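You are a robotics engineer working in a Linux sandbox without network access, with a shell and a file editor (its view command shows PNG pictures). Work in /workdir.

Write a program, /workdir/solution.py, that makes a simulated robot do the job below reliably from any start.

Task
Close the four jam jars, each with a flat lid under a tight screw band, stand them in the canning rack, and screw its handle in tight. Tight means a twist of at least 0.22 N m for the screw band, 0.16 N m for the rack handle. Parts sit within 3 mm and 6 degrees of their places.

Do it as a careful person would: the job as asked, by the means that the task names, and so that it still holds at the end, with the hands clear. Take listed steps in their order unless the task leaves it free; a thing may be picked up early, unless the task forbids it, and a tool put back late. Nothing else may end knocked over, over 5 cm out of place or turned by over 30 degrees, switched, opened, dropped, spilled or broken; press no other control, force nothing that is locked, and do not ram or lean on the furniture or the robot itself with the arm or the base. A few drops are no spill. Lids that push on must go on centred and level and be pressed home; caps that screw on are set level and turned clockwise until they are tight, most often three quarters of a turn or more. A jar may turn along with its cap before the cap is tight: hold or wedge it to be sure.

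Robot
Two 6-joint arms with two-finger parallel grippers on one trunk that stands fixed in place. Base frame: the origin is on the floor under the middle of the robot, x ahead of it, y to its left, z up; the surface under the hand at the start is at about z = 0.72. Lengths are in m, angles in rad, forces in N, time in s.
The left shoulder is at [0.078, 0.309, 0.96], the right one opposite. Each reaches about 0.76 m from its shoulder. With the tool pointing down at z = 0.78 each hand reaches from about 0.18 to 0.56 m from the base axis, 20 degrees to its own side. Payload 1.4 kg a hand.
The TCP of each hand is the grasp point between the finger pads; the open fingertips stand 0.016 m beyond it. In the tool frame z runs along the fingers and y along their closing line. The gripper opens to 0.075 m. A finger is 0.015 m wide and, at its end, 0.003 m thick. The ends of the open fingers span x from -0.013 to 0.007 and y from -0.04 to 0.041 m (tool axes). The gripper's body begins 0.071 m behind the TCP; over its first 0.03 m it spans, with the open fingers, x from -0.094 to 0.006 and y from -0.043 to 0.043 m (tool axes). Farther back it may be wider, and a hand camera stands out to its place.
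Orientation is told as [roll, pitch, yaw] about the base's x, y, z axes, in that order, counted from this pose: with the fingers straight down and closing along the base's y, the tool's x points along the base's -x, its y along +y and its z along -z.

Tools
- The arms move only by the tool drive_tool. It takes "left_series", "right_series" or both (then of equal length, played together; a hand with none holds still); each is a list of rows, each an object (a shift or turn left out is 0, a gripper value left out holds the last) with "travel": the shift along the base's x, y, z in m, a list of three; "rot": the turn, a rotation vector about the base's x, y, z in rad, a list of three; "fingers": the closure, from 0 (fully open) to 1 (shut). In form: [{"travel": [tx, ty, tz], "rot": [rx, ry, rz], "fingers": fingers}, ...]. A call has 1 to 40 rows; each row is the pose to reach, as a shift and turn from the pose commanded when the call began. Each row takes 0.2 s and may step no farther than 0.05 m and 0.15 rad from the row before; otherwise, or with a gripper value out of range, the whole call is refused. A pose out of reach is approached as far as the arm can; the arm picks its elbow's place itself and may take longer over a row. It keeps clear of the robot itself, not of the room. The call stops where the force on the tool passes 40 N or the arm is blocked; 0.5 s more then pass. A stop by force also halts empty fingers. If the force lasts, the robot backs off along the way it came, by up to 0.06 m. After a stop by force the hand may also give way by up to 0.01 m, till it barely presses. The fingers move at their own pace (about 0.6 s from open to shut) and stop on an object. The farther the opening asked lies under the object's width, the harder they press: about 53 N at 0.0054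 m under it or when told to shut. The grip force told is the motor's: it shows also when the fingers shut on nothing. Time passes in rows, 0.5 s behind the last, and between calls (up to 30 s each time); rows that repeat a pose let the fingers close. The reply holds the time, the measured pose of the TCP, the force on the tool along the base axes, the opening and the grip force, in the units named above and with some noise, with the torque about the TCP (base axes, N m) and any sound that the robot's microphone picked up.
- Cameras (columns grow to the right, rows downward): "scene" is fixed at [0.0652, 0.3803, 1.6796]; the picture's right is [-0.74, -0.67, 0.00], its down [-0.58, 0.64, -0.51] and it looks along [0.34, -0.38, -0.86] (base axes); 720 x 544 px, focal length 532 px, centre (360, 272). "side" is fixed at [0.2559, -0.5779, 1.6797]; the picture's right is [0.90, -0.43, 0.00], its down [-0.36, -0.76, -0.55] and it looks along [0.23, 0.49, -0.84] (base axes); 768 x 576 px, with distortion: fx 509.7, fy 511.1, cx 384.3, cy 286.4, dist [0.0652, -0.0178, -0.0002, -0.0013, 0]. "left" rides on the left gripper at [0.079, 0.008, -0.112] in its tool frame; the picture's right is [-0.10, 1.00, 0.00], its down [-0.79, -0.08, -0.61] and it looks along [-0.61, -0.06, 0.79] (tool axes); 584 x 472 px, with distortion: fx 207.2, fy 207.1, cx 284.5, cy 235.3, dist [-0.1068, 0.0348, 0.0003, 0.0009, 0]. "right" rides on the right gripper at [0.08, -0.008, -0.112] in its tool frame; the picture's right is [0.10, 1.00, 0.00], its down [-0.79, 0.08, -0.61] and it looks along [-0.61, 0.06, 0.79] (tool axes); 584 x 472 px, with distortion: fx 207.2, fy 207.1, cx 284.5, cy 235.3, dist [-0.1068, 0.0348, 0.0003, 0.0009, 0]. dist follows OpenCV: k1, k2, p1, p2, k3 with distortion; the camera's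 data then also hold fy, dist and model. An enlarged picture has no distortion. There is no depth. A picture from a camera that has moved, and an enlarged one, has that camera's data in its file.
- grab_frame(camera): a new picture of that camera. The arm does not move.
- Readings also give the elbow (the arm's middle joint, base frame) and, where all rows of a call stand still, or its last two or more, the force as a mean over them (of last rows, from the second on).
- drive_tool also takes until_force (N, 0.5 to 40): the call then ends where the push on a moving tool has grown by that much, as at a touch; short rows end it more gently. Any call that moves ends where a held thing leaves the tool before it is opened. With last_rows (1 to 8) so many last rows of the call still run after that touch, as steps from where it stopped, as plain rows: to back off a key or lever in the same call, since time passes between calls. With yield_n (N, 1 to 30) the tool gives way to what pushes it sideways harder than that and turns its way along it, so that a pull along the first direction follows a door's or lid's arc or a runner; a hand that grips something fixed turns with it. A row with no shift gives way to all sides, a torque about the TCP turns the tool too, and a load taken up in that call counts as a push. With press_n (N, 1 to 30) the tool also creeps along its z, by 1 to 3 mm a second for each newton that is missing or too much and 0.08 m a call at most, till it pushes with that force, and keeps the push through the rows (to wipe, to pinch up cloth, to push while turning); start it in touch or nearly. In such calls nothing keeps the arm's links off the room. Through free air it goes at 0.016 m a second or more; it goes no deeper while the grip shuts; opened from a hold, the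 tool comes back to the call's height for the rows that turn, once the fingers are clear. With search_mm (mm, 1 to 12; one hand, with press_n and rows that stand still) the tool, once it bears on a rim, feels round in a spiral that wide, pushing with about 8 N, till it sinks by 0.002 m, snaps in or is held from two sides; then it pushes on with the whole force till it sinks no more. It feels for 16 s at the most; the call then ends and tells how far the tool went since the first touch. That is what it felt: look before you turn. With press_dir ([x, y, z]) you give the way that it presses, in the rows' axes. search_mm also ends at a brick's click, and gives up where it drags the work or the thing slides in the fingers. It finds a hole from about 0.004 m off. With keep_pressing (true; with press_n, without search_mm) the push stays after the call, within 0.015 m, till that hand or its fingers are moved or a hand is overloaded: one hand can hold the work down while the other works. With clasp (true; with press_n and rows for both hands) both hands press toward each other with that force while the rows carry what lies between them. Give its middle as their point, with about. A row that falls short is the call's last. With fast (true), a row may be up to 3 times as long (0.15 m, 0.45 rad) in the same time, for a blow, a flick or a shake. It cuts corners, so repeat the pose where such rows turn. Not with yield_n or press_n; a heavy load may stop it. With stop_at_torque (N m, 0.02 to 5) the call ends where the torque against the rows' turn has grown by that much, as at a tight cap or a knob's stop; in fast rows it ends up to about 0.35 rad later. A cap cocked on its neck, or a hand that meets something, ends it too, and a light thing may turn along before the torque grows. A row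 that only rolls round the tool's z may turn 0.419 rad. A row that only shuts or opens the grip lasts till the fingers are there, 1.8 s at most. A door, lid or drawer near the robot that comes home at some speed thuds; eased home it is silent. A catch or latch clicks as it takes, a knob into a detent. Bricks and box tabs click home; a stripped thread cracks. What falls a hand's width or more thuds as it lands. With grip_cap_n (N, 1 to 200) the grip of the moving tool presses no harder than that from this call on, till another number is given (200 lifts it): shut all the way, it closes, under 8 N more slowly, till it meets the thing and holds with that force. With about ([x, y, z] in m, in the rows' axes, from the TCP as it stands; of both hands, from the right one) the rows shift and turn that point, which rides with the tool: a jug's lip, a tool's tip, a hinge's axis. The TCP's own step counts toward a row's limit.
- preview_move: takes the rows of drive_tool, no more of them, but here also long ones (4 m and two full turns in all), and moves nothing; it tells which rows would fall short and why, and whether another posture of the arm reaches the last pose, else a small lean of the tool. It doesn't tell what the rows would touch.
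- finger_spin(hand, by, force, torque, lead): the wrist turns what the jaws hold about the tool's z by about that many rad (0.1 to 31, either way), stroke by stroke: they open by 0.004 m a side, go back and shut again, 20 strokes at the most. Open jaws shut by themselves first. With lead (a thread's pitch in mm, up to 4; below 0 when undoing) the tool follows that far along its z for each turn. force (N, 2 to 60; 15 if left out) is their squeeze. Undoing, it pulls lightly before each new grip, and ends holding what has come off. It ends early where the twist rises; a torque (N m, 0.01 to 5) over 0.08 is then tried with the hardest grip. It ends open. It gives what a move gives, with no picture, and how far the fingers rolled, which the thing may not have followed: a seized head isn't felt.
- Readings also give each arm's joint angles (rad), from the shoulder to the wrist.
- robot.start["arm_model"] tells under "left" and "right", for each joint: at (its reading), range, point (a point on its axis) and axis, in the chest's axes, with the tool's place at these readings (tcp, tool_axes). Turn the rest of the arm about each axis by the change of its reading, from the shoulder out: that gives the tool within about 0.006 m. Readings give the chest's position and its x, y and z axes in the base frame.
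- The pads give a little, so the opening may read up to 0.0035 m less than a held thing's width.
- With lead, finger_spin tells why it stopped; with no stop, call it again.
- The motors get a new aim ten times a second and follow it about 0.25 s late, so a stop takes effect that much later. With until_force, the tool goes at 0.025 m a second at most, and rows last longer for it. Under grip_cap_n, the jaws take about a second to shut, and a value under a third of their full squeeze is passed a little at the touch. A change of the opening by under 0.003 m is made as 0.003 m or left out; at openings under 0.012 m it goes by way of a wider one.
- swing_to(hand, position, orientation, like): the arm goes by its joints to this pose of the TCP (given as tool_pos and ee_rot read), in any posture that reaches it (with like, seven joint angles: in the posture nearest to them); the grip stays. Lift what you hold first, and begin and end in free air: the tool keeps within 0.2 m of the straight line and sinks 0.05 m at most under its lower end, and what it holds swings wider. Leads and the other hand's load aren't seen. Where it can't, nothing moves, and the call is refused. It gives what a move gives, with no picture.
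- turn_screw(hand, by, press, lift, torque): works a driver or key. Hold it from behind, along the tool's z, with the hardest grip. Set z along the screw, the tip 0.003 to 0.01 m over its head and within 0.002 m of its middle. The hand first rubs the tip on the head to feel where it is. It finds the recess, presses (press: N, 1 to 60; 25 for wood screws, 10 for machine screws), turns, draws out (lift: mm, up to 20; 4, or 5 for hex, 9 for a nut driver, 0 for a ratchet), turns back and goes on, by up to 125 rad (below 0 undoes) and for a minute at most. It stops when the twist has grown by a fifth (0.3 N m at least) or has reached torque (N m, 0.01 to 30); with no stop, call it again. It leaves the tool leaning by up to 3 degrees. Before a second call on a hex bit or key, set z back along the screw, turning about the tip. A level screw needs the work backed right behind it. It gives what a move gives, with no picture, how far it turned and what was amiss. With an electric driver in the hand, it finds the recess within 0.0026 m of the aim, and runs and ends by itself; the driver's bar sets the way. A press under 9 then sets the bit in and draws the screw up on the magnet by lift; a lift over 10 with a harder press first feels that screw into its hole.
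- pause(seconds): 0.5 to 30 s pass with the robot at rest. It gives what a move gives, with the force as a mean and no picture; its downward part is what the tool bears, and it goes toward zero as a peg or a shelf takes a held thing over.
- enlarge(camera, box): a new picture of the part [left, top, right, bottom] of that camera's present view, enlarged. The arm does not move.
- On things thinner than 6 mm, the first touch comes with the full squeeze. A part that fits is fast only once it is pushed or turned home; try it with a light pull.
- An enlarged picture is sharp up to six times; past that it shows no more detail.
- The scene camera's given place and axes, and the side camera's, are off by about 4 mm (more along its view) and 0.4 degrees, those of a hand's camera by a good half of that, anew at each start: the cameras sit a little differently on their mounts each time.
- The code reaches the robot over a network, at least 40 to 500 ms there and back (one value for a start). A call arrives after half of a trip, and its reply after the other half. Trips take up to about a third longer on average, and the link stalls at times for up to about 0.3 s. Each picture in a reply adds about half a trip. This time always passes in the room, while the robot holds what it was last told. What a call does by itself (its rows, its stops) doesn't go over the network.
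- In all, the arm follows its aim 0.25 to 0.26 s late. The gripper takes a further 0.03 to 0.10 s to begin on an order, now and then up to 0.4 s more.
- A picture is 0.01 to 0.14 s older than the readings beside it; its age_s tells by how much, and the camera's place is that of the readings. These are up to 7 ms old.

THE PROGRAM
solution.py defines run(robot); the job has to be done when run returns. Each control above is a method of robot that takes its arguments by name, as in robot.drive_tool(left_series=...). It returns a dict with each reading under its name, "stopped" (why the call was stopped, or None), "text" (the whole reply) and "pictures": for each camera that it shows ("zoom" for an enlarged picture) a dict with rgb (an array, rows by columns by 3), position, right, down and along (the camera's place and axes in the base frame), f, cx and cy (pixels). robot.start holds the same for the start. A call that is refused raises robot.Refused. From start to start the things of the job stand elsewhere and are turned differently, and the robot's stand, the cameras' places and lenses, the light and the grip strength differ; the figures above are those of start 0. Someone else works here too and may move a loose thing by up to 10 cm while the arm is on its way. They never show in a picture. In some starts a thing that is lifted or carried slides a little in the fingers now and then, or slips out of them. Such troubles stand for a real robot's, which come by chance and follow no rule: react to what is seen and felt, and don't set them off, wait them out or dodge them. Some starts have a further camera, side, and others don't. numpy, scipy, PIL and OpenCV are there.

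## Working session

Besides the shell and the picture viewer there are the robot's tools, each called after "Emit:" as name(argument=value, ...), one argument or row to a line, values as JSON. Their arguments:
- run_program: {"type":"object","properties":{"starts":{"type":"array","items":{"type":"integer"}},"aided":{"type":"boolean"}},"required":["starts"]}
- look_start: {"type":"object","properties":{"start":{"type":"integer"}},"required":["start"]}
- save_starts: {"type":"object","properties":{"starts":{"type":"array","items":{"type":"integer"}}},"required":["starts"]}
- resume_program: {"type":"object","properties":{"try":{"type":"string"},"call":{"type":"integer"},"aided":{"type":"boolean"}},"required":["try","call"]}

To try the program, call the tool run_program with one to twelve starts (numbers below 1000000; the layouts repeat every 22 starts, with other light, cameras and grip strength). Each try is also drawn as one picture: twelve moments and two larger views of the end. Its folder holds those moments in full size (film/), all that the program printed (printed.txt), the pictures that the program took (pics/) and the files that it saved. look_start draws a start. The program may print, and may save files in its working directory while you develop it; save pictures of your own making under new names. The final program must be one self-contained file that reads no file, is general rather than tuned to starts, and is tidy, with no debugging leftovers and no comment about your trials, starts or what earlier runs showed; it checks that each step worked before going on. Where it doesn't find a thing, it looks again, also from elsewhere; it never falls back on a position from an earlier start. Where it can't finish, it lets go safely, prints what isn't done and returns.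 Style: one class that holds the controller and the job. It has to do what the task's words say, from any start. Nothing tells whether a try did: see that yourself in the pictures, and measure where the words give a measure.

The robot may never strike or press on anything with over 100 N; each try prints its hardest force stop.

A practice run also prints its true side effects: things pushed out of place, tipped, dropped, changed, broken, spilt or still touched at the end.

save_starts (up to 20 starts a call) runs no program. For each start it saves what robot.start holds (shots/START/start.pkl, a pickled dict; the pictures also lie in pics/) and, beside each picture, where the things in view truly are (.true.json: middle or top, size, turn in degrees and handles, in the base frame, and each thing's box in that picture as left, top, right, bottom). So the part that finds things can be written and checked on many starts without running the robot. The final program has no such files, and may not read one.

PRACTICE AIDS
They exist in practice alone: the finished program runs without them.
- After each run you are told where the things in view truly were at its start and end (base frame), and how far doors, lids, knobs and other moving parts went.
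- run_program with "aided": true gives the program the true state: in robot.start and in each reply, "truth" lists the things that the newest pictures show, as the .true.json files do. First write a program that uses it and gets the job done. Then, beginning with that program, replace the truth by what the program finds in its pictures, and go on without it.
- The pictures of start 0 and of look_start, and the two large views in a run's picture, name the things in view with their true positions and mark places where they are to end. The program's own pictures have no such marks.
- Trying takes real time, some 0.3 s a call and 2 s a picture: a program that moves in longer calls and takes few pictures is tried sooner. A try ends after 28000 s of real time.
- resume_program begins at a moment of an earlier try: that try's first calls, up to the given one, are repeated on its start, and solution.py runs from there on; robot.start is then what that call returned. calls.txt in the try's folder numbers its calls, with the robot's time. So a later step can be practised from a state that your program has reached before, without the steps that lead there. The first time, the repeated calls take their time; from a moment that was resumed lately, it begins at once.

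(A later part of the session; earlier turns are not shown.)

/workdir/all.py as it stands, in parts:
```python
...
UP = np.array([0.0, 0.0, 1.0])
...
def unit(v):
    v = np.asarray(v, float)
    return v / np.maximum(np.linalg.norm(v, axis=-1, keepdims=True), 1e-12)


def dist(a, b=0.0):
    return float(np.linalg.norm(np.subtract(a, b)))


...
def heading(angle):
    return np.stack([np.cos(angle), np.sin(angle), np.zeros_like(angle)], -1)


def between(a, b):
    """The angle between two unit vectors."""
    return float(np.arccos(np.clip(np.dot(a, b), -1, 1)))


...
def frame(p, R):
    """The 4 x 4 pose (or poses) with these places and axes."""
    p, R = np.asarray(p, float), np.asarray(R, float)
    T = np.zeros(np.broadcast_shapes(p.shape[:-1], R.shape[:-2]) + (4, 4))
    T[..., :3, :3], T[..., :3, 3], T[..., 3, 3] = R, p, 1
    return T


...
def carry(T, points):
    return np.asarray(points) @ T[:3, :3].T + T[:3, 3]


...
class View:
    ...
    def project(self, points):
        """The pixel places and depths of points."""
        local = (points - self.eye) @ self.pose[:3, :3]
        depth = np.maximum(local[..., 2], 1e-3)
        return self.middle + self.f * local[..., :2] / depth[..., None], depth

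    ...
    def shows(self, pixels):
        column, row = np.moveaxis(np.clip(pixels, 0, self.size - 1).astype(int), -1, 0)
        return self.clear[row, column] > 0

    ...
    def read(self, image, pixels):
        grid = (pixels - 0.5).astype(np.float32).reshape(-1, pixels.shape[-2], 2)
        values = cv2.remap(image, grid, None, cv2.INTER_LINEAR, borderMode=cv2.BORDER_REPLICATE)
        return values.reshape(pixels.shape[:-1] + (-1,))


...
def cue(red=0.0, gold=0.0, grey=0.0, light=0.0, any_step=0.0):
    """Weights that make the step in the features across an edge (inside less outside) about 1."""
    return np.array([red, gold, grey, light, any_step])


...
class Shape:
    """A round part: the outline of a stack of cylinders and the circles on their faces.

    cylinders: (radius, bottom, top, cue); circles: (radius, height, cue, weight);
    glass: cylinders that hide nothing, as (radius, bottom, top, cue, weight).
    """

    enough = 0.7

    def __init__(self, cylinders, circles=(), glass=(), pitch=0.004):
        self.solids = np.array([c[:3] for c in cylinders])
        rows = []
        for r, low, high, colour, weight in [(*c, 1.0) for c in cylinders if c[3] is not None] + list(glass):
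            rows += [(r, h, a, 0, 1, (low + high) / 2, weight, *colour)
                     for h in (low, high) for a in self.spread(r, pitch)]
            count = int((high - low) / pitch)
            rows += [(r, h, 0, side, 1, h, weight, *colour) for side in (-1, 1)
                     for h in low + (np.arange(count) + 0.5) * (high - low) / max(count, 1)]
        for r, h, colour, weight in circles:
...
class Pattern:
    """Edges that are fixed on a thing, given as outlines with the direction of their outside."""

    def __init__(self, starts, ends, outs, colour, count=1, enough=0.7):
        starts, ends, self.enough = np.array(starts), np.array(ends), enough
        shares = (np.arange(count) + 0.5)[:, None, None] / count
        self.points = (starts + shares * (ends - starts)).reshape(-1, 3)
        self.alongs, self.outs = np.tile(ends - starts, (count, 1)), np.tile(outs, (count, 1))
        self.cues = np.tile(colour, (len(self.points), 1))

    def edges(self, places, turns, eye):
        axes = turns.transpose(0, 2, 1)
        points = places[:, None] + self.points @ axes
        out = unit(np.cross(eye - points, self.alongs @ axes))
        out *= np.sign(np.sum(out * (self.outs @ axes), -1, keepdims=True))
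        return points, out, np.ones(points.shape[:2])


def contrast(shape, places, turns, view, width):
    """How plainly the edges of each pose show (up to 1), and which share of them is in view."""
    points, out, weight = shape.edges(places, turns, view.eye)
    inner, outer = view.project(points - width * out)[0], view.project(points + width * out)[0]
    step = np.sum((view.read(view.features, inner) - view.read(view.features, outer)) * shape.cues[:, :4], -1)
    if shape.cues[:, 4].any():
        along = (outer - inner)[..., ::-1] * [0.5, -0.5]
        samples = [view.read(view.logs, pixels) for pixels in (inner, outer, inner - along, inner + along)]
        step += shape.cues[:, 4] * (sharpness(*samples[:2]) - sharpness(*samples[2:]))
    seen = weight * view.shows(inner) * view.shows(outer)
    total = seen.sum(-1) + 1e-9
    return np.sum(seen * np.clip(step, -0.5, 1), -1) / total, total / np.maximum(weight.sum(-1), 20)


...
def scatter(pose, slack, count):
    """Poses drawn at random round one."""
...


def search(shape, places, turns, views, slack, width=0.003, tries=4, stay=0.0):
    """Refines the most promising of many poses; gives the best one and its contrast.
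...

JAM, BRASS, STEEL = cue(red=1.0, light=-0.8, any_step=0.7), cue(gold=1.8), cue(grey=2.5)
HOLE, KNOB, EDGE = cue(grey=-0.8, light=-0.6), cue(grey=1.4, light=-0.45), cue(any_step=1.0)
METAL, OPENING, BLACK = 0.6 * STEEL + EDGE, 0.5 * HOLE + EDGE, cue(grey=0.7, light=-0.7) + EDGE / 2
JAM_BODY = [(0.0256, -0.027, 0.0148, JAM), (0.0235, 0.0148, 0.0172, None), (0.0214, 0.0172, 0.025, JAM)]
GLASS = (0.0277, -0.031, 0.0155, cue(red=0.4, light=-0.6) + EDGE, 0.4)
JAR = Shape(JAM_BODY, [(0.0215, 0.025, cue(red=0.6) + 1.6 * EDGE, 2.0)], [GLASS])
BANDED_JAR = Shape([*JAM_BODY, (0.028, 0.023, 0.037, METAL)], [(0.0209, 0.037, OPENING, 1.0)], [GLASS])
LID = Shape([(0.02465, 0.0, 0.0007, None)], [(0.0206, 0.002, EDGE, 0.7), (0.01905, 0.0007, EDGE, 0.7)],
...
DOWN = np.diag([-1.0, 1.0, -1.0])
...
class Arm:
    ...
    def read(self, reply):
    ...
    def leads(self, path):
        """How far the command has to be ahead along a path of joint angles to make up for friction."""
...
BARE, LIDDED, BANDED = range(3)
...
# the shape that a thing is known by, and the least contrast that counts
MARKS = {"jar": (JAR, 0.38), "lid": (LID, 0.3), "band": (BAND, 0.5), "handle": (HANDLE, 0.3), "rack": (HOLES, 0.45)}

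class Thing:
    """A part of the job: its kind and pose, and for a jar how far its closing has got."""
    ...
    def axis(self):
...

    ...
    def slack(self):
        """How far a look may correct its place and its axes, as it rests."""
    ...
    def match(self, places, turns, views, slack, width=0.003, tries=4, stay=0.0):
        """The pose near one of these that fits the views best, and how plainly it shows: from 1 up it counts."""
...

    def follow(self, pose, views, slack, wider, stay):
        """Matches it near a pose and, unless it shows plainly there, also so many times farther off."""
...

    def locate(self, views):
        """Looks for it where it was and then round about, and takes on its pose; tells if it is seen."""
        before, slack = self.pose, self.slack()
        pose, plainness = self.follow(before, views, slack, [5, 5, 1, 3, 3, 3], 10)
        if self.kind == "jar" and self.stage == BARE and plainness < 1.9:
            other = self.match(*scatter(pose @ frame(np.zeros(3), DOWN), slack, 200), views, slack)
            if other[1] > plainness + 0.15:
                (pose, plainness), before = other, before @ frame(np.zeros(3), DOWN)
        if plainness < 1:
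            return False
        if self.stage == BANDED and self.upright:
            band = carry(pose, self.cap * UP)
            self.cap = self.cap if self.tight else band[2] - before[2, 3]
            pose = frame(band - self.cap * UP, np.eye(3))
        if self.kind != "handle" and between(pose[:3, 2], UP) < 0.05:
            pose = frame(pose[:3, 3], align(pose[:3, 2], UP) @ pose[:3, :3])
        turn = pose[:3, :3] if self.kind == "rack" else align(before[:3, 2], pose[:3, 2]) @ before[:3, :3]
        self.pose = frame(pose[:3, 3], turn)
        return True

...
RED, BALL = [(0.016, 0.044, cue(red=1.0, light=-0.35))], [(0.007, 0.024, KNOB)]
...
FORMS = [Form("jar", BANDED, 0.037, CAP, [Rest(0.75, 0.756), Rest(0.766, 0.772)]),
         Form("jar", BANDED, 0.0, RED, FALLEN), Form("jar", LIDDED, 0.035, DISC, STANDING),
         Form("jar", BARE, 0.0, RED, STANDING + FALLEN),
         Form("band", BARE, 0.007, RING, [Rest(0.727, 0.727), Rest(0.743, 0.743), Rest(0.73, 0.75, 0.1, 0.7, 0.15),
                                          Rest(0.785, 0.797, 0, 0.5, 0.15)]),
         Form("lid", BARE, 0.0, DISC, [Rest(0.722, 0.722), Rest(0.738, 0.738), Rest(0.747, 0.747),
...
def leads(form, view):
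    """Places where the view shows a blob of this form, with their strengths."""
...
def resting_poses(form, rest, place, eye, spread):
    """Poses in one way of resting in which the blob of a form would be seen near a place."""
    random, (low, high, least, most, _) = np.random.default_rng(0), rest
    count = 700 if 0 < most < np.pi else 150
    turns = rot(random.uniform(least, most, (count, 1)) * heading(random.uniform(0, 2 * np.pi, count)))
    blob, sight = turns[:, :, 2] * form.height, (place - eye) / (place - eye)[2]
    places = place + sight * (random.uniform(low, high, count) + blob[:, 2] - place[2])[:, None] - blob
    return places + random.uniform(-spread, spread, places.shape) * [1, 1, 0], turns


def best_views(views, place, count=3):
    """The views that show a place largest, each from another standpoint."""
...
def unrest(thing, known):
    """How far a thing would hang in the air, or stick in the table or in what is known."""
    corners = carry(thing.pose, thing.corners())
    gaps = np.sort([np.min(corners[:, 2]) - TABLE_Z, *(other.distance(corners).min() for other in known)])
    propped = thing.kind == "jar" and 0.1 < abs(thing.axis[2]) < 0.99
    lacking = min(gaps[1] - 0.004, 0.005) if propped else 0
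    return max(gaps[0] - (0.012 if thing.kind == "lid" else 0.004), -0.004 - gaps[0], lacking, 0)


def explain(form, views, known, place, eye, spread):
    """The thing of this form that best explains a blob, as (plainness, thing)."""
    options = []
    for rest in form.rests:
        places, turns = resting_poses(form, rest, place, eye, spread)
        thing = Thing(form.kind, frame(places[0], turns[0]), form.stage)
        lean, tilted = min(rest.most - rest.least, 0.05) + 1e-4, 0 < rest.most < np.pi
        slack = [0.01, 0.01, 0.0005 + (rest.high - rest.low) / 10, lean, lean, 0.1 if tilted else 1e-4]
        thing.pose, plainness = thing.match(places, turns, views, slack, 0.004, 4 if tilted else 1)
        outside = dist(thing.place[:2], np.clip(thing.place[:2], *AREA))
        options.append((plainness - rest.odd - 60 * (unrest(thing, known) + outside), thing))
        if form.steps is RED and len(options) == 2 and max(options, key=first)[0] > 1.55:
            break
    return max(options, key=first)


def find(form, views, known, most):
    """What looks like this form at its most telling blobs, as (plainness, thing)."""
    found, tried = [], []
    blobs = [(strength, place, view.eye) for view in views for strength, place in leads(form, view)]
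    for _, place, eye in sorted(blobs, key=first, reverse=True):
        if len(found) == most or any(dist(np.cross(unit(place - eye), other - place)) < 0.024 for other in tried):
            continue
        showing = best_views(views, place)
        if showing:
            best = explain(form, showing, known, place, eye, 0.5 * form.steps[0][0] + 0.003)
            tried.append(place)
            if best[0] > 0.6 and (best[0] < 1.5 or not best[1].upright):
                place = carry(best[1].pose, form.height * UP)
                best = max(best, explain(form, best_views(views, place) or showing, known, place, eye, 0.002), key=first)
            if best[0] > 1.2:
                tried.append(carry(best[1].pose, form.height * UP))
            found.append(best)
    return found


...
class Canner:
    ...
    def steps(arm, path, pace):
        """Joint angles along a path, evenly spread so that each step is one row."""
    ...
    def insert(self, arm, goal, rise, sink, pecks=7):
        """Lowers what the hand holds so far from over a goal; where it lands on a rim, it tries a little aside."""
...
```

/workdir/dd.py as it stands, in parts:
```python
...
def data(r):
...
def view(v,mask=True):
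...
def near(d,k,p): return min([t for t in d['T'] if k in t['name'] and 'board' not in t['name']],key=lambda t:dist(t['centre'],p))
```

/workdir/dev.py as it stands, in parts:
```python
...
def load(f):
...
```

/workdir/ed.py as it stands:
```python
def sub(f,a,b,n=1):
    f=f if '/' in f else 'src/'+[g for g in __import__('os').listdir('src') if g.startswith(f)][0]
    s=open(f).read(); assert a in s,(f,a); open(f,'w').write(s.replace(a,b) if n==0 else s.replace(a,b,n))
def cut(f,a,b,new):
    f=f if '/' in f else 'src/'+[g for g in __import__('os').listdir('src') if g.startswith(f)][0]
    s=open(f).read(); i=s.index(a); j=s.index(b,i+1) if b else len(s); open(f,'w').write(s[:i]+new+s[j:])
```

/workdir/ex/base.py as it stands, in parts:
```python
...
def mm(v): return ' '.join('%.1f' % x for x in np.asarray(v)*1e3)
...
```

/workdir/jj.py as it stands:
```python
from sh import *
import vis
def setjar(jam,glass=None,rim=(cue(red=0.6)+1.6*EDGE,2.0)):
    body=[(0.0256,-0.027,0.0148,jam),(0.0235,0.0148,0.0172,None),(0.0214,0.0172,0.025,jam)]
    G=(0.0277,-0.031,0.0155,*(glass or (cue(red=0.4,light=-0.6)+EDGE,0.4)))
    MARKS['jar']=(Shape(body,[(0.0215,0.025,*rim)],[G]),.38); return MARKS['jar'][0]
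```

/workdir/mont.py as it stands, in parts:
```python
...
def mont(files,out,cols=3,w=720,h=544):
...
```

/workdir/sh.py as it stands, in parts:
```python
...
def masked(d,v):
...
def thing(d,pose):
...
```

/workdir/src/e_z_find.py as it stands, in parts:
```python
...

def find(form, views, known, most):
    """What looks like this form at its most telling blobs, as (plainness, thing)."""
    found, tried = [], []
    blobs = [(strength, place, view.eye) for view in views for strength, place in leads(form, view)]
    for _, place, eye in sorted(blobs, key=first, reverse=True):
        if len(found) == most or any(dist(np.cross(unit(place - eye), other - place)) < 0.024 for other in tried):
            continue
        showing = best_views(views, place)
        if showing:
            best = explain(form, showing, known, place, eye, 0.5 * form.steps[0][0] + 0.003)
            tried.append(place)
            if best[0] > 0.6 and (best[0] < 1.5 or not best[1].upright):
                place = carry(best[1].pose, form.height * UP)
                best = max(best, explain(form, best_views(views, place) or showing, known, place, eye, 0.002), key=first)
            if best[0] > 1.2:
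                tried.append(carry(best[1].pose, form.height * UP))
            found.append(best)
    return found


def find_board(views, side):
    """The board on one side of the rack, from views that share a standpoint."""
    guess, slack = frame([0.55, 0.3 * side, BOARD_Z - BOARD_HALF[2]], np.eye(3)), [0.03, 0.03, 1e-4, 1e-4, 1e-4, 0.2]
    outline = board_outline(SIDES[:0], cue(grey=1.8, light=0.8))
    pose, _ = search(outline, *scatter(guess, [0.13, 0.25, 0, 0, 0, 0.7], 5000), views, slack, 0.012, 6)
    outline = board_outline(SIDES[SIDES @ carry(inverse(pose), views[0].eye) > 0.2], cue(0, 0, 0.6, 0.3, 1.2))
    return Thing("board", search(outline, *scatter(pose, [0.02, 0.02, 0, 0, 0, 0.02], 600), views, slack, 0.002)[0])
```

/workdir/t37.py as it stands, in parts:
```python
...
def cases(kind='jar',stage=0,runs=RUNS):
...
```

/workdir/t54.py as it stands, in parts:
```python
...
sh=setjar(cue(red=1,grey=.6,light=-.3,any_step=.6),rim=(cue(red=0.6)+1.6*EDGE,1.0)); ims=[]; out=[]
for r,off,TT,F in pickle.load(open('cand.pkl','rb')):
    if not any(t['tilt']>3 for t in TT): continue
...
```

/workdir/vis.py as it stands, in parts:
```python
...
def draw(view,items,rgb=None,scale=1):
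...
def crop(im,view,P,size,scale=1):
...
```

View /workdir/v/a.png

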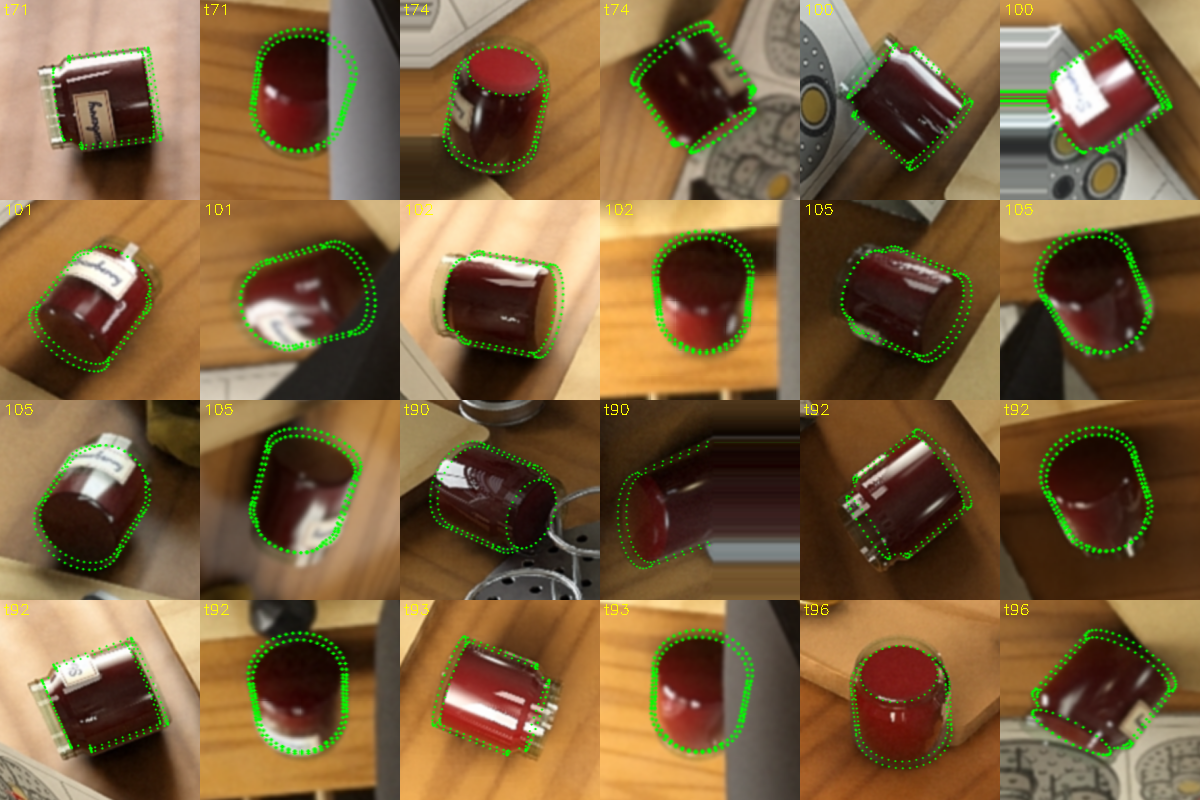

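```bash
cd /workdir; export OMP_NUM_THREADS=1; cat > t55.py <<'E'
from jj import *
ims=[]
for r,off,TT,F in pickle.load(open('cand.pkl','rb')):
    d=data(r)[0]; V=None
    for pl,pose in F:
        p=pose[:3,3]; e=min(dist(t['centre']+off,p) for t in TT)
        if e>.03 and pl>.85:
            V=V or [view(v) for v in d['views']][:7]; B=best_views(V,p)
            for v in B[:1]:
                im=cv2.resize(crop(draw(v,[(JAR,pose)],(np.exp(v.logs)-10)*(.6+.4*v.clear[...,None]),scale=2),v,p,.16,2),(200,200),interpolation=cv2.INTER_AREA); cv2.putText(im,'%s %.1f v%d %.2f %.2f'%(r[-3:],pl,len(B),*p[:2]),(3,14),0,.42,(0,255,255),1); ims.append(im)
mont(ims,'v/a.png',6,200,200)
E
python3 t55.py
```

```text
(no output)
```

View /workdir/v/a.png

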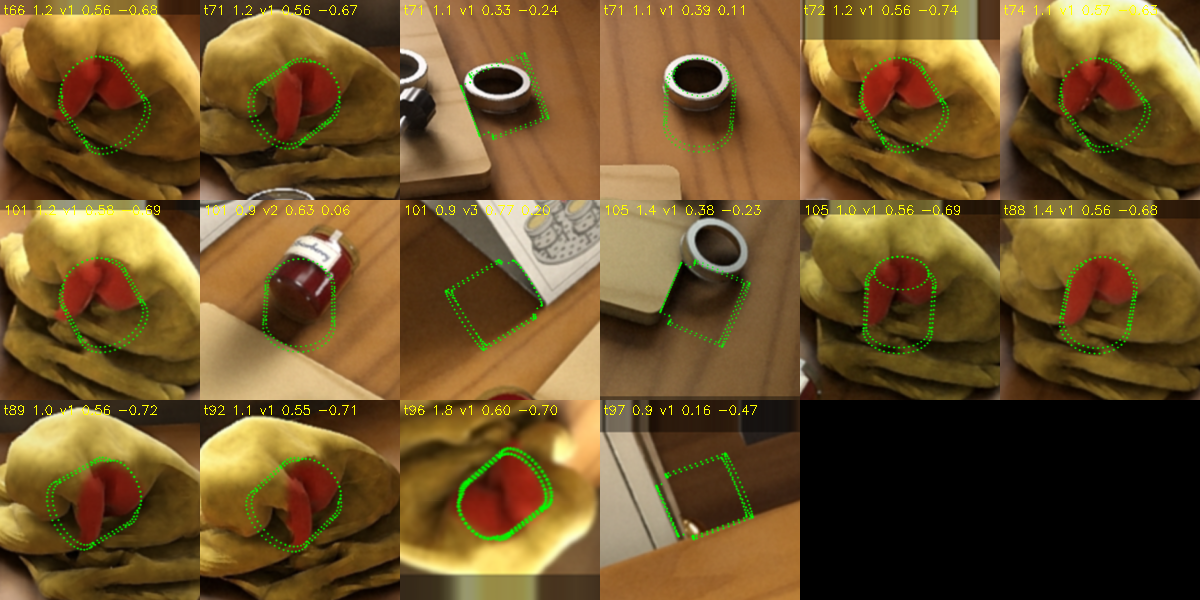

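```bash
cd /workdir; export OMP_NUM_THREADS=1; python3 - <<'E'
from ed import *
sub('b_see','''    glass: cylinders that hide nothing, as (radius, bottom, top, cue, weight).
    """

    enough = 0.7

    def __init__(self, cylinders, circles=(), glass=(), pitch=0.004):
        self.solids = np.array([c[:3] for c in cylinders])''','''    glass: cylinders that hide nothing, as (radius, bottom, top, cue, weight); jam: points within red jam.
    """

    enough = 0.7

    def __init__(self, cylinders, circles=(), glass=(), jam=(), pitch=0.004):
        self.solids, self.jam = np.array([c[:3] for c in cylinders]), jam''')
sub('b_see','''    """Edges that are fixed on a thing, given as outlines with the direction of their outside."""

''','''    """Edges that are fixed on a thing, given as outlines with the direction of their outside."""

    jam = ()

''')
sub('b_see','''    return np.sum(seen * np.clip(step, -0.5, 1), -1) / total, total / np.maximum(weight.sum(-1), 20)
''','''    score = np.sum(seen * np.clip(step, -0.5, 1), -1) / total
    if len(shape.jam):
        pixels = view.project(places[:, None] + shape.jam @ turns.transpose(0, 2, 1))[0]
        red, shown = np.minimum(view.read(view.features, pixels)[..., 0] / 0.6, 1), view.shows(pixels)
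        score *= np.minimum((np.sum(red * shown, -1) + 0.5) / (0.5 * shown.sum(-1) + 0.5), 1)
    return score, total / np.maximum(weight.sum(-1), 20)
''')
sub('c_shapes','''JAR = Shape(JAM_BODY, [(0.0215, 0.025, cue(red=0.6) + 1.6 * EDGE, 2.0)], [GLASS])
BANDED_JAR = Shape([*JAM_BODY, (0.028, 0.023, 0.037, METAL)], [(0.0209, 0.037, OPENING, 1.0)], [GLASS])''',
'''FILLING = 0.02 * heading(2.4 * np.arange(40)) + np.linspace(-0.023, 0.012, 40)[:, None] * UP
JAR = Shape(JAM_BODY, [(0.0215, 0.025, cue(red=0.6) + 1.6 * EDGE, 2.0)], [GLASS], FILLING)
BANDED_JAR = Shape([*JAM_BODY, (0.028, 0.023, 0.037, METAL)], [(0.0209, 0.037, OPENING, 1.0)], [GLASS], FILLING)''')
E
sed -i 's/\[G\]),.38)/[G],FILLING),.38)/' jj.py
cat > t56.py <<'E'
# cue tuning: fallen jars (true pose against best other pose), false places
from jj import *
import time
FA=pickle.load(open('fallen.pkl','rb')); C=pickle.load(open('cand.pkl','rb')); cases=[]
for r,off,TT,F in C:
    d=data(r)[0]; V=None; known=[Thing(k,P,s) for k,s,P in d['others'] if k in('board','rack')]
    L=[(1,p) for q,p in FA if q==r]+[(0,p) for pl,p in F if pl>1.15 and min(dist(t['centre']+off,p[:3,3]) for t in TT)>.04]
    for ok,p in L:
        V=V or [view(v) for v in d['views']][:7]; B=best_views(V,p[:3,3])
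        cases.append((r,ok,p,B,known))
for c in cases:
    for v in c[3]: pass
def evaluate(name):
    s=''; f=''; t0=time.time()
    for r,ok,p,B,known in cases:
        if not B: continue
        place=p[:3,3]+([.006,-.005,0] if ok else 0)
        pl,th=explain(FORMS[3],B,known,place,B[0].eye,.011)
        if ok: s+=' %.1f'%pl+('' if dist(th.place,p[:3,3])<.005 and between(th.axis,p[:3,2])<.2 else '(%.0f,%.0f)'%(1e3*dist(th.place,p[:3,3]),np.degrees(between(th.axis,p[:3,2]))))
        else: f+=' %.1f'%pl
    print(name,s,'| false',f,'%ds'%(time.time()-t0),flush=True)
R=cue(red=0.6)+1.6*EDGE
for a in sys.argv[1:]:
    setjar(*eval(a)); evaluate(a+'\n   ')
E
python3 t56.py "JAM,None,(R,2)" "cue(1,1.5,.6,-.3,.6),None,(R,1)" "cue(1,1.5,.6,0,.7),(cue(.4,0,.3,-.3,1),.4),(R,1)" > m1.txt & python3 t56.py "cue(1,1.5,1,0,.7),None,(R,1)" "cue(1.3,1.5,.8,-.3,.4),None,(R,.5)" "cue(1,1.5,.4,-.4,1),None,(R,1)" > m2.txt; wait; cat m1.txt m2.txt
```

```text
JAM,None,(R,2)
     1.7 1.6 0.9 1.2 1.8 1.3 1.0 1.0 1.2(5,179) 1.2 1.5 1.4 | false  1.2 1.4 1.2 1.2 0.3 1.3 1.8 23s
cue(1,1.5,.6,-.3,.6),None,(R,1)
     1.6 1.3 0.6(8,56) 1.0 1.5 1.1 0.7(5,177) 0.9(8,178) 1.1 1.1 1.5 1.2 | false  1.0 1.0 1.0 1.0 0.2 1.1 1.3 24s
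cue(1,1.5,.6,0,.7),(cue(.4,0,.3,-.3,1),.4),(R,1)
     1.4 1.2 0.5(25,46) 0.9 1.3 1.1 0.7 0.9 1.1 1.0 1.3 1.1 | false  1.0 1.0 1.0 1.0 0.1 1.2 1.2 25s
cue(1,1.5,1,0,.7),None,(R,1)
     1.4 1.2 0.5(8,56) 0.9 1.2 1.0(6,178) 0.6(5,177) 0.9 1.0 1.0 1.3 1.1 | false  1.0 0.9 0.9 0.9 0.1 1.1 1.1 23s
cue(1.3,1.5,.8,-.3,.4),None,(R,.5)
     1.6 1.1(5,75) 0.6(9,56) 1.0 1.5 1.2 0.7(5,177) 0.9(7,177) 1.2 1.1 1.6 1.2 | false  1.0 1.1 1.0 1.0 0.2 1.1 1.4 24s
cue(1,1.5,.4,-.4,1),None,(R,1)
     1.7 1.4 0.7 1.1 1.7 1.3 0.9 1.0(8,178) 1.2 1.2 1.5 1.3 | false  1.1 1.1 1.1 1.1 0.2 1.2 1.5 26s
```

```bash
cd /workdir; export OMP_NUM_THREADS=1; python3 - <<'E'
from ed import *
sub('b_see','''        red, shown = np.minimum(view.read(view.features, pixels)[..., 0] / 0.6, 1), view.shows(pixels)
        score *= np.minimum((np.sum(red * shown, -1) + 0.5) / (0.5 * shown.sum(-1) + 0.5), 1)
''','''        red, shown = np.minimum(view.read(view.features, pixels)[..., :2] / [0.6, 0.2], 1) @ [1, -2], view.shows(pixels)
        score *= np.clip((np.sum(red * shown, -1) + 0.5) / (0.45 * shown.sum(-1) + 0.5), 0, 1)
''')
sub('c_shapes','cue(red=1.0, light=-0.8, any_step=0.7)','cue(red=1.0, gold=1.5, light=-0.7, any_step=0.8)')
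sub('e_world','(JAR, 0.38)','(JAR, 0.34)')
sub('e_z_find','min(gaps[1] - 0.004, 0.005)','min(gaps[1] - 0.004, 0.003)')
sub('e_z_find','count = 700 if 0 < most < np.pi else 150','count = (700 if 0 < most < np.pi else 150) * (2 if spread > 0.015 else 1)')
sub('e_z_find','0.5 * form.steps[0][0] + 0.003)','0.018 if form.steps is RED else 0.5 * form.steps[0][0] + 0.003)')
sub('e_z_find','> 1.55:','> 1.75:')
E
cat > t57.py <<'E'
import sys,time
from sh import *
FA=pickle.load(open('fallen.pkl','rb'))
for r,off,TT,_ in pickle.load(open('cand.pkl','rb'))[int(sys.argv[1])::2]:
    d=data(r)[0]; V=[view(v) for v in d['views']][:7]; known=[Thing(k,P,s) for k,s,P in d['others'] if k in('board','rack')]; t0=time.time(); s=''
    for pl,th in sorted(find(FORMS[3],V,known,7),key=first,reverse=True):
        t=min(TT,key=lambda t:dist(t['centre']+off,th.place)); e=dist(t['centre']+off,th.place)*1e3
        ax=next((p[:3,2] for q,p in FA if q==r and dist(p[:3,3],t['centre']+off)<.01),UP); a=np.degrees(between(ax,th.axis))
        if pl>.6: s+=' | '+('X%.1f'%pl if e>30 else '%.1f'%pl+' t%d'%t['tilt']*(t['tilt']>3)+' (%.0f,%.0f)'%(e,a)*bool(e>4 or a>6))
    print(r[-3:],'%ds'%(time.time()-t0),s,flush=True)
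E
python3 t57.py 0 > m1.txt & python3 t57.py 1 > m2.txt; wait; cat m1.txt m2.txt
```

```text
t66 10s  | 2.1 | 1.9 | 1.8 | 1.7
t69 8s  | 2.3 | 2.2 | 2.1 | 2.0
t72 6s  | 2.0 | 2.0 | 2.0 | 1.9
100 14s  | 2.1 | 2.1 | 2.0 | 1.2 t56 | X0.8
102 16s  | 2.1 | 2.0 | 2.0 t90 | 1.9 | 0.8 t90 (15,41)
t88 10s  | 2.1 | 1.9 | 1.9 | 1.9 | X0.7
t90 8s  | 2.0 | 2.0 | 1.9 | 1.1 t88 (7,175)
t93 14s  | 2.0 | 2.0 | 1.9 | 1.8 t90
t96 13s  | 1.9 | 1.8 | X1.8 | 1.7 | 1.5 t21
t67 9s  | 2.2 | 2.0 | 1.8 | 1.8
t71 11s  | 2.1 | 1.9 | 1.9 t90 | 1.9 | X0.8
t74 9s  | 2.0 | 1.9 | 1.9 | 1.8 t21
101 12s  | 2.2 | 2.1 | 2.1 (6,0) | X1.0
105 19s  | 2.1 | 2.0 | 1.5 t90 | 1.2 t90 (7,178) | 1.2 t90
t89 14s  | 2.1 | 2.0 | 1.6 | 1.4 | X0.7
t92 16s  | 2.0 | 1.8 | 1.4 t90 (6,178) | 1.2 t90 (3,176)
t95 12s  | 2.1 | 2.1 | 1.9 | 1.8
t97 8s  | 2.1 | 2.0 | 1.9 | 1.9 | X1.1 | X0.6
```

```bash
cd /workdir; export OMP_NUM_THREADS=1; cat > t58.py <<'E'
# flip margins for fallen jars: surveys (3 views) and hand sights (1 view)
from sh import *
FA=pickle.load(open('fallen.pkl','rb')); cases=[]
for r in sorted({r for r,_ in FA}):
    D=data(r); V=[view(v) for v in D[0]['views']][:7]
    for q,p in FA:
        if q!=r or p[2,2]>.9: continue
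        cases.append((r[-3:],p,best_views(V,p[:3,3])))
        S=[d for d in D if d['tag']=='sight' and d['kind']=='jar' and not d['stage'] and dist(d['guess'][:3,3],p[:3,3])<.02]
        for d in S[:2]: cases.append(('  h',p,[masked(d,d['views'][0])]))
def ev(sh):
    s=''; M=[]
    for r,p,B in cases:
        sl=np.array([.005,.005,.0004,1e-4,1e-4,.08]); a,b=(search(sh,*scatter(q,sl*1.4,300),B,sl) for q in (p,p@frame(np.zeros(3),DOWN)))
        s+=' %s%.1f%+.2f'%('h'*(r=='  h'),a[1]/.34,(a[1]-b[1])/.34); M.append((a[1]-b[1])/.34)
    return s+'  mean %.2f min %.2f'%(np.mean(M),min(M))
R=cue(red=0.6)+1.6*EDGE; RIM=(0.0215,0.025,R,2.0); G=GLASS
def S(circles,glass,body=JAM_BODY): return Shape(body,circles,glass,FILLING)
NECK=lambda w,c=EDGE,r=.0245:(r,.021,.033,c,w); BOT=lambda w,c=1.6*EDGE:(.0256,-.027,c,w)
for a in sys.argv[1:]: print(a,'\n  ',ev(eval(a)),flush=True)
E
python3 t58.py "S([RIM],[G])" "S([RIM,BOT(2)],[G])" "S([],[G])" "S([RIM[:3]+(1,),BOT(1)],[G,NECK(1)])" > m1.txt & python3 t58.py "S([],[G,NECK(1,2*EDGE)])" "S([RIM,BOT(2)],[G,NECK(1,2*EDGE)])" "S([RIM[:3]+(1,),BOT(1)],[G[:4]+(1,)])" "S([RIM[:3]+(1,),BOT(1),(.0245,.033,2*EDGE,1)],[G])" > m2.txt; wait; cat m1.txt m2.txt
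```

```text
S([RIM],[G]) 
    2.0+0.36 h1.9+0.60 1.5+0.36 1.4+0.11 h1.8+0.53 2.1+0.42 h1.8+0.39 h1.5-0.08 1.6+0.17 1.3+0.05 1.3-0.02 h1.8+0.49 h1.8+0.56 1.5-0.02 h1.2+0.03 1.4+0.07 h1.1+0.44 h1.0+0.22 1.8+0.13 h1.7+0.34 h1.6+0.22  mean 0.25 min -0.08
S([RIM,BOT(2)],[G]) 
    1.7+0.22 h1.8+0.45 1.3+0.30 1.2-0.12 h2.0+0.99 1.7+0.10 h1.6+0.06 h1.6+0.04 1.2-0.01 1.2+0.14 1.2+0.16 h1.8+0.74 h1.8+0.81 1.3+0.11 h1.5+0.50 1.3-0.04 h1.1+0.32 h1.1+0.30 1.6+0.21 h1.9+0.45 h1.7+0.26  mean 0.28 min -0.12
S([],[G]) 
    1.9+0.29 h1.9+0.11 1.5+0.19 1.3+0.15 h1.8+0.26 2.0+0.14 h1.8+0.01 h1.5-0.34 1.5+0.19 1.2+0.19 1.3+0.05 h1.4+0.13 h1.4+0.20 1.6+0.17 h1.2+0.08 1.4+0.05 h1.1-0.07 h1.0-0.10 2.0+0.28 h1.7+0.24 h1.6+0.17  mean 0.11 min -0.34
S([RIM[:3]+(1,),BOT(1)],[G,NECK(1)]) 
    1.5+0.13 h1.7+0.42 1.1+0.19 1.1+0.03 h1.7+0.80 1.6+0.21 h1.7+0.34 h1.5+0.13 1.1+0.10 1.1+0.24 1.1+0.14 h1.4+0.22 h1.3+0.27 1.1+0.07 h1.2+0.13 1.2+0.15 h1.1+0.34 h1.1+0.37 1.4+0.10 h1.7+0.52 h1.5+0.27  mean 0.25 min 0.03
S([],[G,NECK(1,2*EDGE)]) 
    1.6+0.10 h1.9+0.34 1.2+0.12 1.3+0.23 h1.6+0.42 1.8+0.29 h1.8+0.30 h1.8+0.18 1.2+0.09 1.1+0.21 1.2-0.01 h1.2-0.27 h1.2-0.12 1.3-0.07 h1.2-0.01 1.4+0.18 h1.2+0.32 h1.2+0.35 1.6+0.08 h1.8+0.40 h1.6+0.15  mean 0.16 min -0.27
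S([RIM,BOT(2)],[G,NECK(1,2*EDGE)]) 
    1.6+0.11 h1.8+0.43 1.2+0.25 1.2-0.01 h1.9+0.94 1.7+0.19 h1.6+0.21 h1.7+0.22 1.1-0.00 1.2+0.27 1.2+0.23 h1.6+0.51 h1.6+0.50 1.2+0.01 h1.4+0.24 1.3+0.09 h1.1+0.31 h1.2+0.49 1.4+0.01 h1.9+0.55 h1.7+0.28  mean 0.28 min -0.01
S([RIM[:3]+(1,),BOT(1)],[G[:4]+(1,)]) 
    1.6+0.35 h1.7+0.21 1.2+0.19 1.2-0.07 h1.7+0.63 1.7+0.14 h1.6+0.16 h1.6+0.13 1.1+0.07 1.1+0.16 1.0+0.08 h1.7+0.61 h1.7+0.69 1.3+0.20 h1.2+0.16 1.3+0.09 h1.0+0.11 h1.1+0.31 1.6+0.27 h1.7+0.39 h1.6+0.35  mean 0.25 min -0.07
S([RIM[:3]+(1,),BOT(1),(.0245,.033,2*EDGE,1)],[G]) 
    1.6+0.19 h1.8+0.60 1.2+0.21 1.2+0.05 h1.9+0.95 1.8+0.24 h1.6+0.20 h1.6+0.19 1.2+0.12 1.2+0.26 1.3+0.39 h1.6+0.32 h1.5+0.32 1.3+0.15 h1.3+0.34 1.4+0.17 h1.2+0.40 h1.2+0.37 1.5+0.16 h1.9+0.47 h1.7+0.42  mean 0.31 min 0.05
```

```bash
cd /workdir; export OMP_NUM_THREADS=1; cat > t59.py <<'E'
# upright bare jars: hand sights and grips against the truth
from sh import *
cases=[]
for r,off,TT,_ in pickle.load(open('cand.pkl','rb'))[6:]:
    for d in data(r):
        if d['tag']=='sight' and d['kind']=='jar' and not d['stage'] and d['guess'][2,2]>.99 and d['T']:
            t=near(d,'jar',d['guess'][:3,3])
            if dist(t['centre']+off,d['guess'][:3,3])<.01 and t['tilt']<2 and len(cases)<400: cases.append((d['guess'],masked(d,d['views'][0]),t['centre']+off)) if np.random.default_rng(d['end']).random()<.4 else 0
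R=cue(red=0.6)+1.6*EDGE; RIM=lambda w:(0.0215,0.025,R,w); G=GLASS; BOT=lambda w,c=1.6*EDGE:(.0256,-.027,c,w); MOUTH=lambda w,r=.0245,h=.033,k=2:(r,h,k*EDGE,w)
def S(circles,glass=[G],body=JAM_BODY): return Shape(body,circles,glass,FILLING)
for a in sys.argv[1:]:
    MARKS['jar']=(eval(a),.34); E=[]; P=[]
    for g,v,c in cases:
        th=Thing('jar',g); p,pl=th.follow(g,[v],th.slack(),[5,5,1,3,3,3],10); w=unit((c-v.eye)*[1,1,0]); E.append([(p[:3,3]-c)@w,(p[:3,3]-c)@np.cross(UP,w)]); P.append(pl)
    E=np.array(E)*1e3; print(a,len(E),'mean',E.mean(0).round(2),'sd',E.std(0).round(2),'max',np.abs(E).max(0).round(1),'plain',np.percentile(P,[0,10,50]).round(2),flush=True)
E
sed -i 's/^NECK=/MOUTH=lambda w,r=.0245,h=.033,k=2:(r,h,k*EDGE,w); RIM_=RIM; RI=lambda w:RIM[:3]+(w,)\nNECK=/' t58.py
python3 t58.py "S([RI(1),BOT(1),MOUTH(1,.0235)],[G])" "S([RI(1),BOT(1),MOUTH(1,.0245,.032)],[G])" "S([RI(1),BOT(.5),MOUTH(1,k=3)],[G])"  "S([RI(1.5),BOT(1,2*EDGE),MOUTH(1,k=2.5)],[G])" | sed 's/.*  mean/ mean/' > m1.txt & python3 t59.py "S([RIM(2)])" "S([RIM(1),BOT(1),MOUTH(1)])" "S([RIM(1.5),BOT(1,2*EDGE),MOUTH(1,k=2.5)])" > m2.txt; wait; cat m1.txt m2.txt
```

```text
S([RI(1),BOT(1),MOUTH(1,.0235)],[G]) 
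 mean 0.31 min 0.07
S([RI(1),BOT(1),MOUTH(1,.0245,.032)],[G]) 
 mean 0.29 min 0.07
S([RI(1),BOT(.5),MOUTH(1,k=3)],[G]) 
 mean 0.30 min 0.08
S([RI(1.5),BOT(1,2*EDGE),MOUTH(1,k=2.5)],[G]) 
 mean 0.35 min 0.07
S([RIM(2)]) 41 mean [-0.55 -0.35] sd [1.38 1.34] max [4.6 3.5] plain [0.91 1.53 1.87]
S([RIM(1),BOT(1),MOUTH(1)]) 41 mean [-0.32 -0.37] sd [1.41 1.34] max [4.5 3.5] plain [0.82 1.43 1.59]
S([RIM(1.5),BOT(1,2*EDGE),MOUTH(1,k=2.5)]) 41 mean [-0.44 -0.36] sd [1.4  1.34] max [4.6 3.5] plain [0.86 1.53 1.75]
```

```bash
cd /workdir; export OMP_NUM_THREADS=1; python3 - <<'E'
from ed import *
sub('c_shapes','''JAR = Shape(JAM_BODY, [(0.0215, 0.025, cue(red=0.6) + 1.6 * EDGE, 2.0)], [GLASS], FILLING)''',
'''JAR = Shape(JAM_BODY, [(0.0256, -0.027, 2 * EDGE, 1.0), (0.0215, 0.025, cue(red=0.6) + 1.6 * EDGE, 1.5),
                       (0.024, 0.033, 2.5 * EDGE, 1.0)], [GLASS], FILLING)''')
sub('e_world','''        if self.kind == "jar" and self.stage == BARE and plainness < 1.9:
            other = self.match(*scatter(pose @ frame(np.zeros(3), DOWN), slack, 200), views, slack)
            if other[1] > plainness + 0.15:
                (pose, plainness), before = other, before @ frame(np.zeros(3), DOWN)
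''','''        pose, plainness = self.either_way(pose, plainness, views, slack)
''')
sub('e_world','''    def locate(self, views):''','''    def either_way(self, pose, plainness, views, slack):
        """An open jar looks much the same end for end: gives the better of the two matches."""
        if self.kind != "jar" or self.stage != BARE or plainness > 1.9:
            return pose, plainness
        other = self.match(*scatter(pose @ frame(np.zeros(3), DOWN), 1.4 * np.array(slack), 200), views, slack)
        return other if other[1] > plainness + 0.03 + 0.2 * pose[2, 2] else (pose, plainness)

    def locate(self, views):''')
sub('e_z_find','''        outside = dist(''','''        if tilted:
            thing.pose, plainness = thing.either_way(thing.pose, plainness, views, np.minimum(slack, 0.08))
        outside = dist(''')
sub('e_z_find','np.minimum(slack, 0.08)','slack')
sub('e_z_find','slack = [0.01, 0.01, 0.0005','slack = [0.007, 0.007, 0.0005')
sub('e_z_find','> 1.75:','> 1.6:')
E
cat > /tmp/d.py <<'E'
import sys; sys.path.insert(0,'/workdir')
from sh import *
r,off,TT,_=[c for c in pickle.load(open('cand.pkl','rb')) if c[0].endswith('101')][0]
d=data(r)[0]; V=[view(v) for v in d['views']][:7]; known=[Thing(k,P,s) for k,s,P in d['others'] if k in('board','rack')]
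c=np.array([.645,.033,.747])
for i,v in enumerate(V):
    for st,p in leads(FORMS[3],v):
        if dist(p,c)<.08: pl,th=explain(FORMS[3],best_views(V,p),known,p,v.eye,.018); print(i,'%.2f'%st,mm(p-c) if 0 else ((p-c)*1e3).round(),len(best_views(V,p)),'%.2f'%pl,((th.place-c)*1e3).round(),th.axis.round(2))
print([ (k,P[:3,3].round(3),np.degrees(np.arctan2(P[1,0],P[0,0])).round()) for k,s,P in d['others'] if k=='board'],[(t['centre'],t['yaw']) for t in d['T'] if 'board' in t['name']],off)
print(unrest(Thing('jar',[p for q,p in pickle.load(open('fallen.pkl','rb')) if q==r][0]),known))
E
python3 /tmp/d.py
```

```text
1 0.70 [-14.  25.  10.] 2 1.30 [-1.  3.  1.] [ 0.16 -0.99  0.  ]
2 0.71 [-14.  25.  10.] 2 1.30 [-1.  3.  1.] [ 0.16 -0.99  0.  ]
3 0.43 [-26.  28.  10.] 2 1.30 [-1.  3.  1.] [ 0.17 -0.99  0.  ]
4 0.82 [-26.  46.  10.] 2 0.89 [-16.  36.  16.] [ 0.36 -0.93  0.  ]
[('board', array([0.546, 0.22 , 0.728]), np.float64(8.0)), ('board', array([ 0.548, -0.367,  0.728]), np.float64(-5.0))] [([0.544, 0.222, 0.732], -83.0), ([0.541, -0.366, 0.733], -95.0)] [ 0.0057 -0.003  -0.    ]
0
```

```bash
cd /workdir; export OMP_NUM_THREADS=1; python3 - <<'E'
from ed import *
cut('e_z_find','def find(form','def find_board','''def find(form, views, known, most):
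    """What looks like this form at its most telling blobs, as (plainness, thing)."""
    found, tried = [], []
    spread = 0.018 if form.steps is RED else 0.5 * form.steps[0][0] + 0.003
    blobs = [(strength, place, view.eye) for view in views for strength, place in leads(form, view)]
    for _, place, eye in sorted(blobs, key=first, reverse=True):
        showing, sight = best_views(views, place), unit(place - eye)
        if len(found) == most or not showing or any(dist(np.cross(sight, at - place)) < near for at, near in tried):
            continue
        best = explain(form, showing, known, place, eye, spread)
        blob = carry(best[1].pose, form.height * UP)
        if best[0] > 0.6 and (best[0] < 1.5 or not best[1].upright):
            again = explain(form, best_views(views, blob) or showing, known, blob, eye, 0.002 if best[0] > 1.2 else spread)
            best = max(best, again, key=first)
        tried += [(place, 0.024), (carry(best[1].pose, form.height * UP), 0.024)] if best[0] > 1.2 else [(place, 0.015)]
        found.append(best)
    return found


''')
E
sed -n '/^def find(form/,/^def find_board/p' src/e_z_find.py | tail -5; python3 t57.py 0 > m1.txt & python3 t57.py 1 > m2.txt; wait; cat m1.txt m2.txt
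```

```text
        found.append(best)
    return found


def find_board(views, side):
t66 11s  | 1.9 | 1.7 | 1.7 | 1.7 | X0.7
t69 11s  | 2.0 | 2.0 | 1.9 | 1.8
t72 8s  | 1.8 | 1.8 | 1.8 | 1.7
100 23s  | 1.9 | 1.9 | 1.8 | 0.9 t56
102 24s  | 1.9 | 1.8 t90 | 1.8 t90 | 1.7 | 1.7
t88 11s  | 1.9 | 1.8 | 1.8 | 1.8
t90 12s  | 1.9 | 1.8 | 1.8 | 1.2 t88
t93 21s  | 1.9 | 1.8 | 1.7 | 1.7 t90
t96 19s  | 1.7 | 1.7 | 1.5 | 1.5 t21 | X1.5
t67 13s  | 2.0 | 1.8 | 1.7 | 1.6
t71 17s  | 1.9 | 1.8 | 1.7 | 1.6 t90 | X0.8
t74 13s  | 1.9 | 1.7 | 1.7 | 1.5 t21
101 20s  | 2.0 | 1.9 (6,0) | 1.8 | 1.3 t90 | X0.7
105 39s  | 1.9 | 1.9 | 1.2 t90 | 1.2 t90 | 1.1 t90 | 1.1 t90 (11,173)
t89 24s  | 1.8 | 1.8 | 1.5 | 1.4 | X0.7
t92 30s  | 1.8 | 1.6 | 1.3 t90 | 1.2 t90
t95 22s  | 1.8 | 1.8 | 1.7 | 1.6
t97 10s  | 1.9 | 1.8 | 1.7 | 1.7 | X0.8
```

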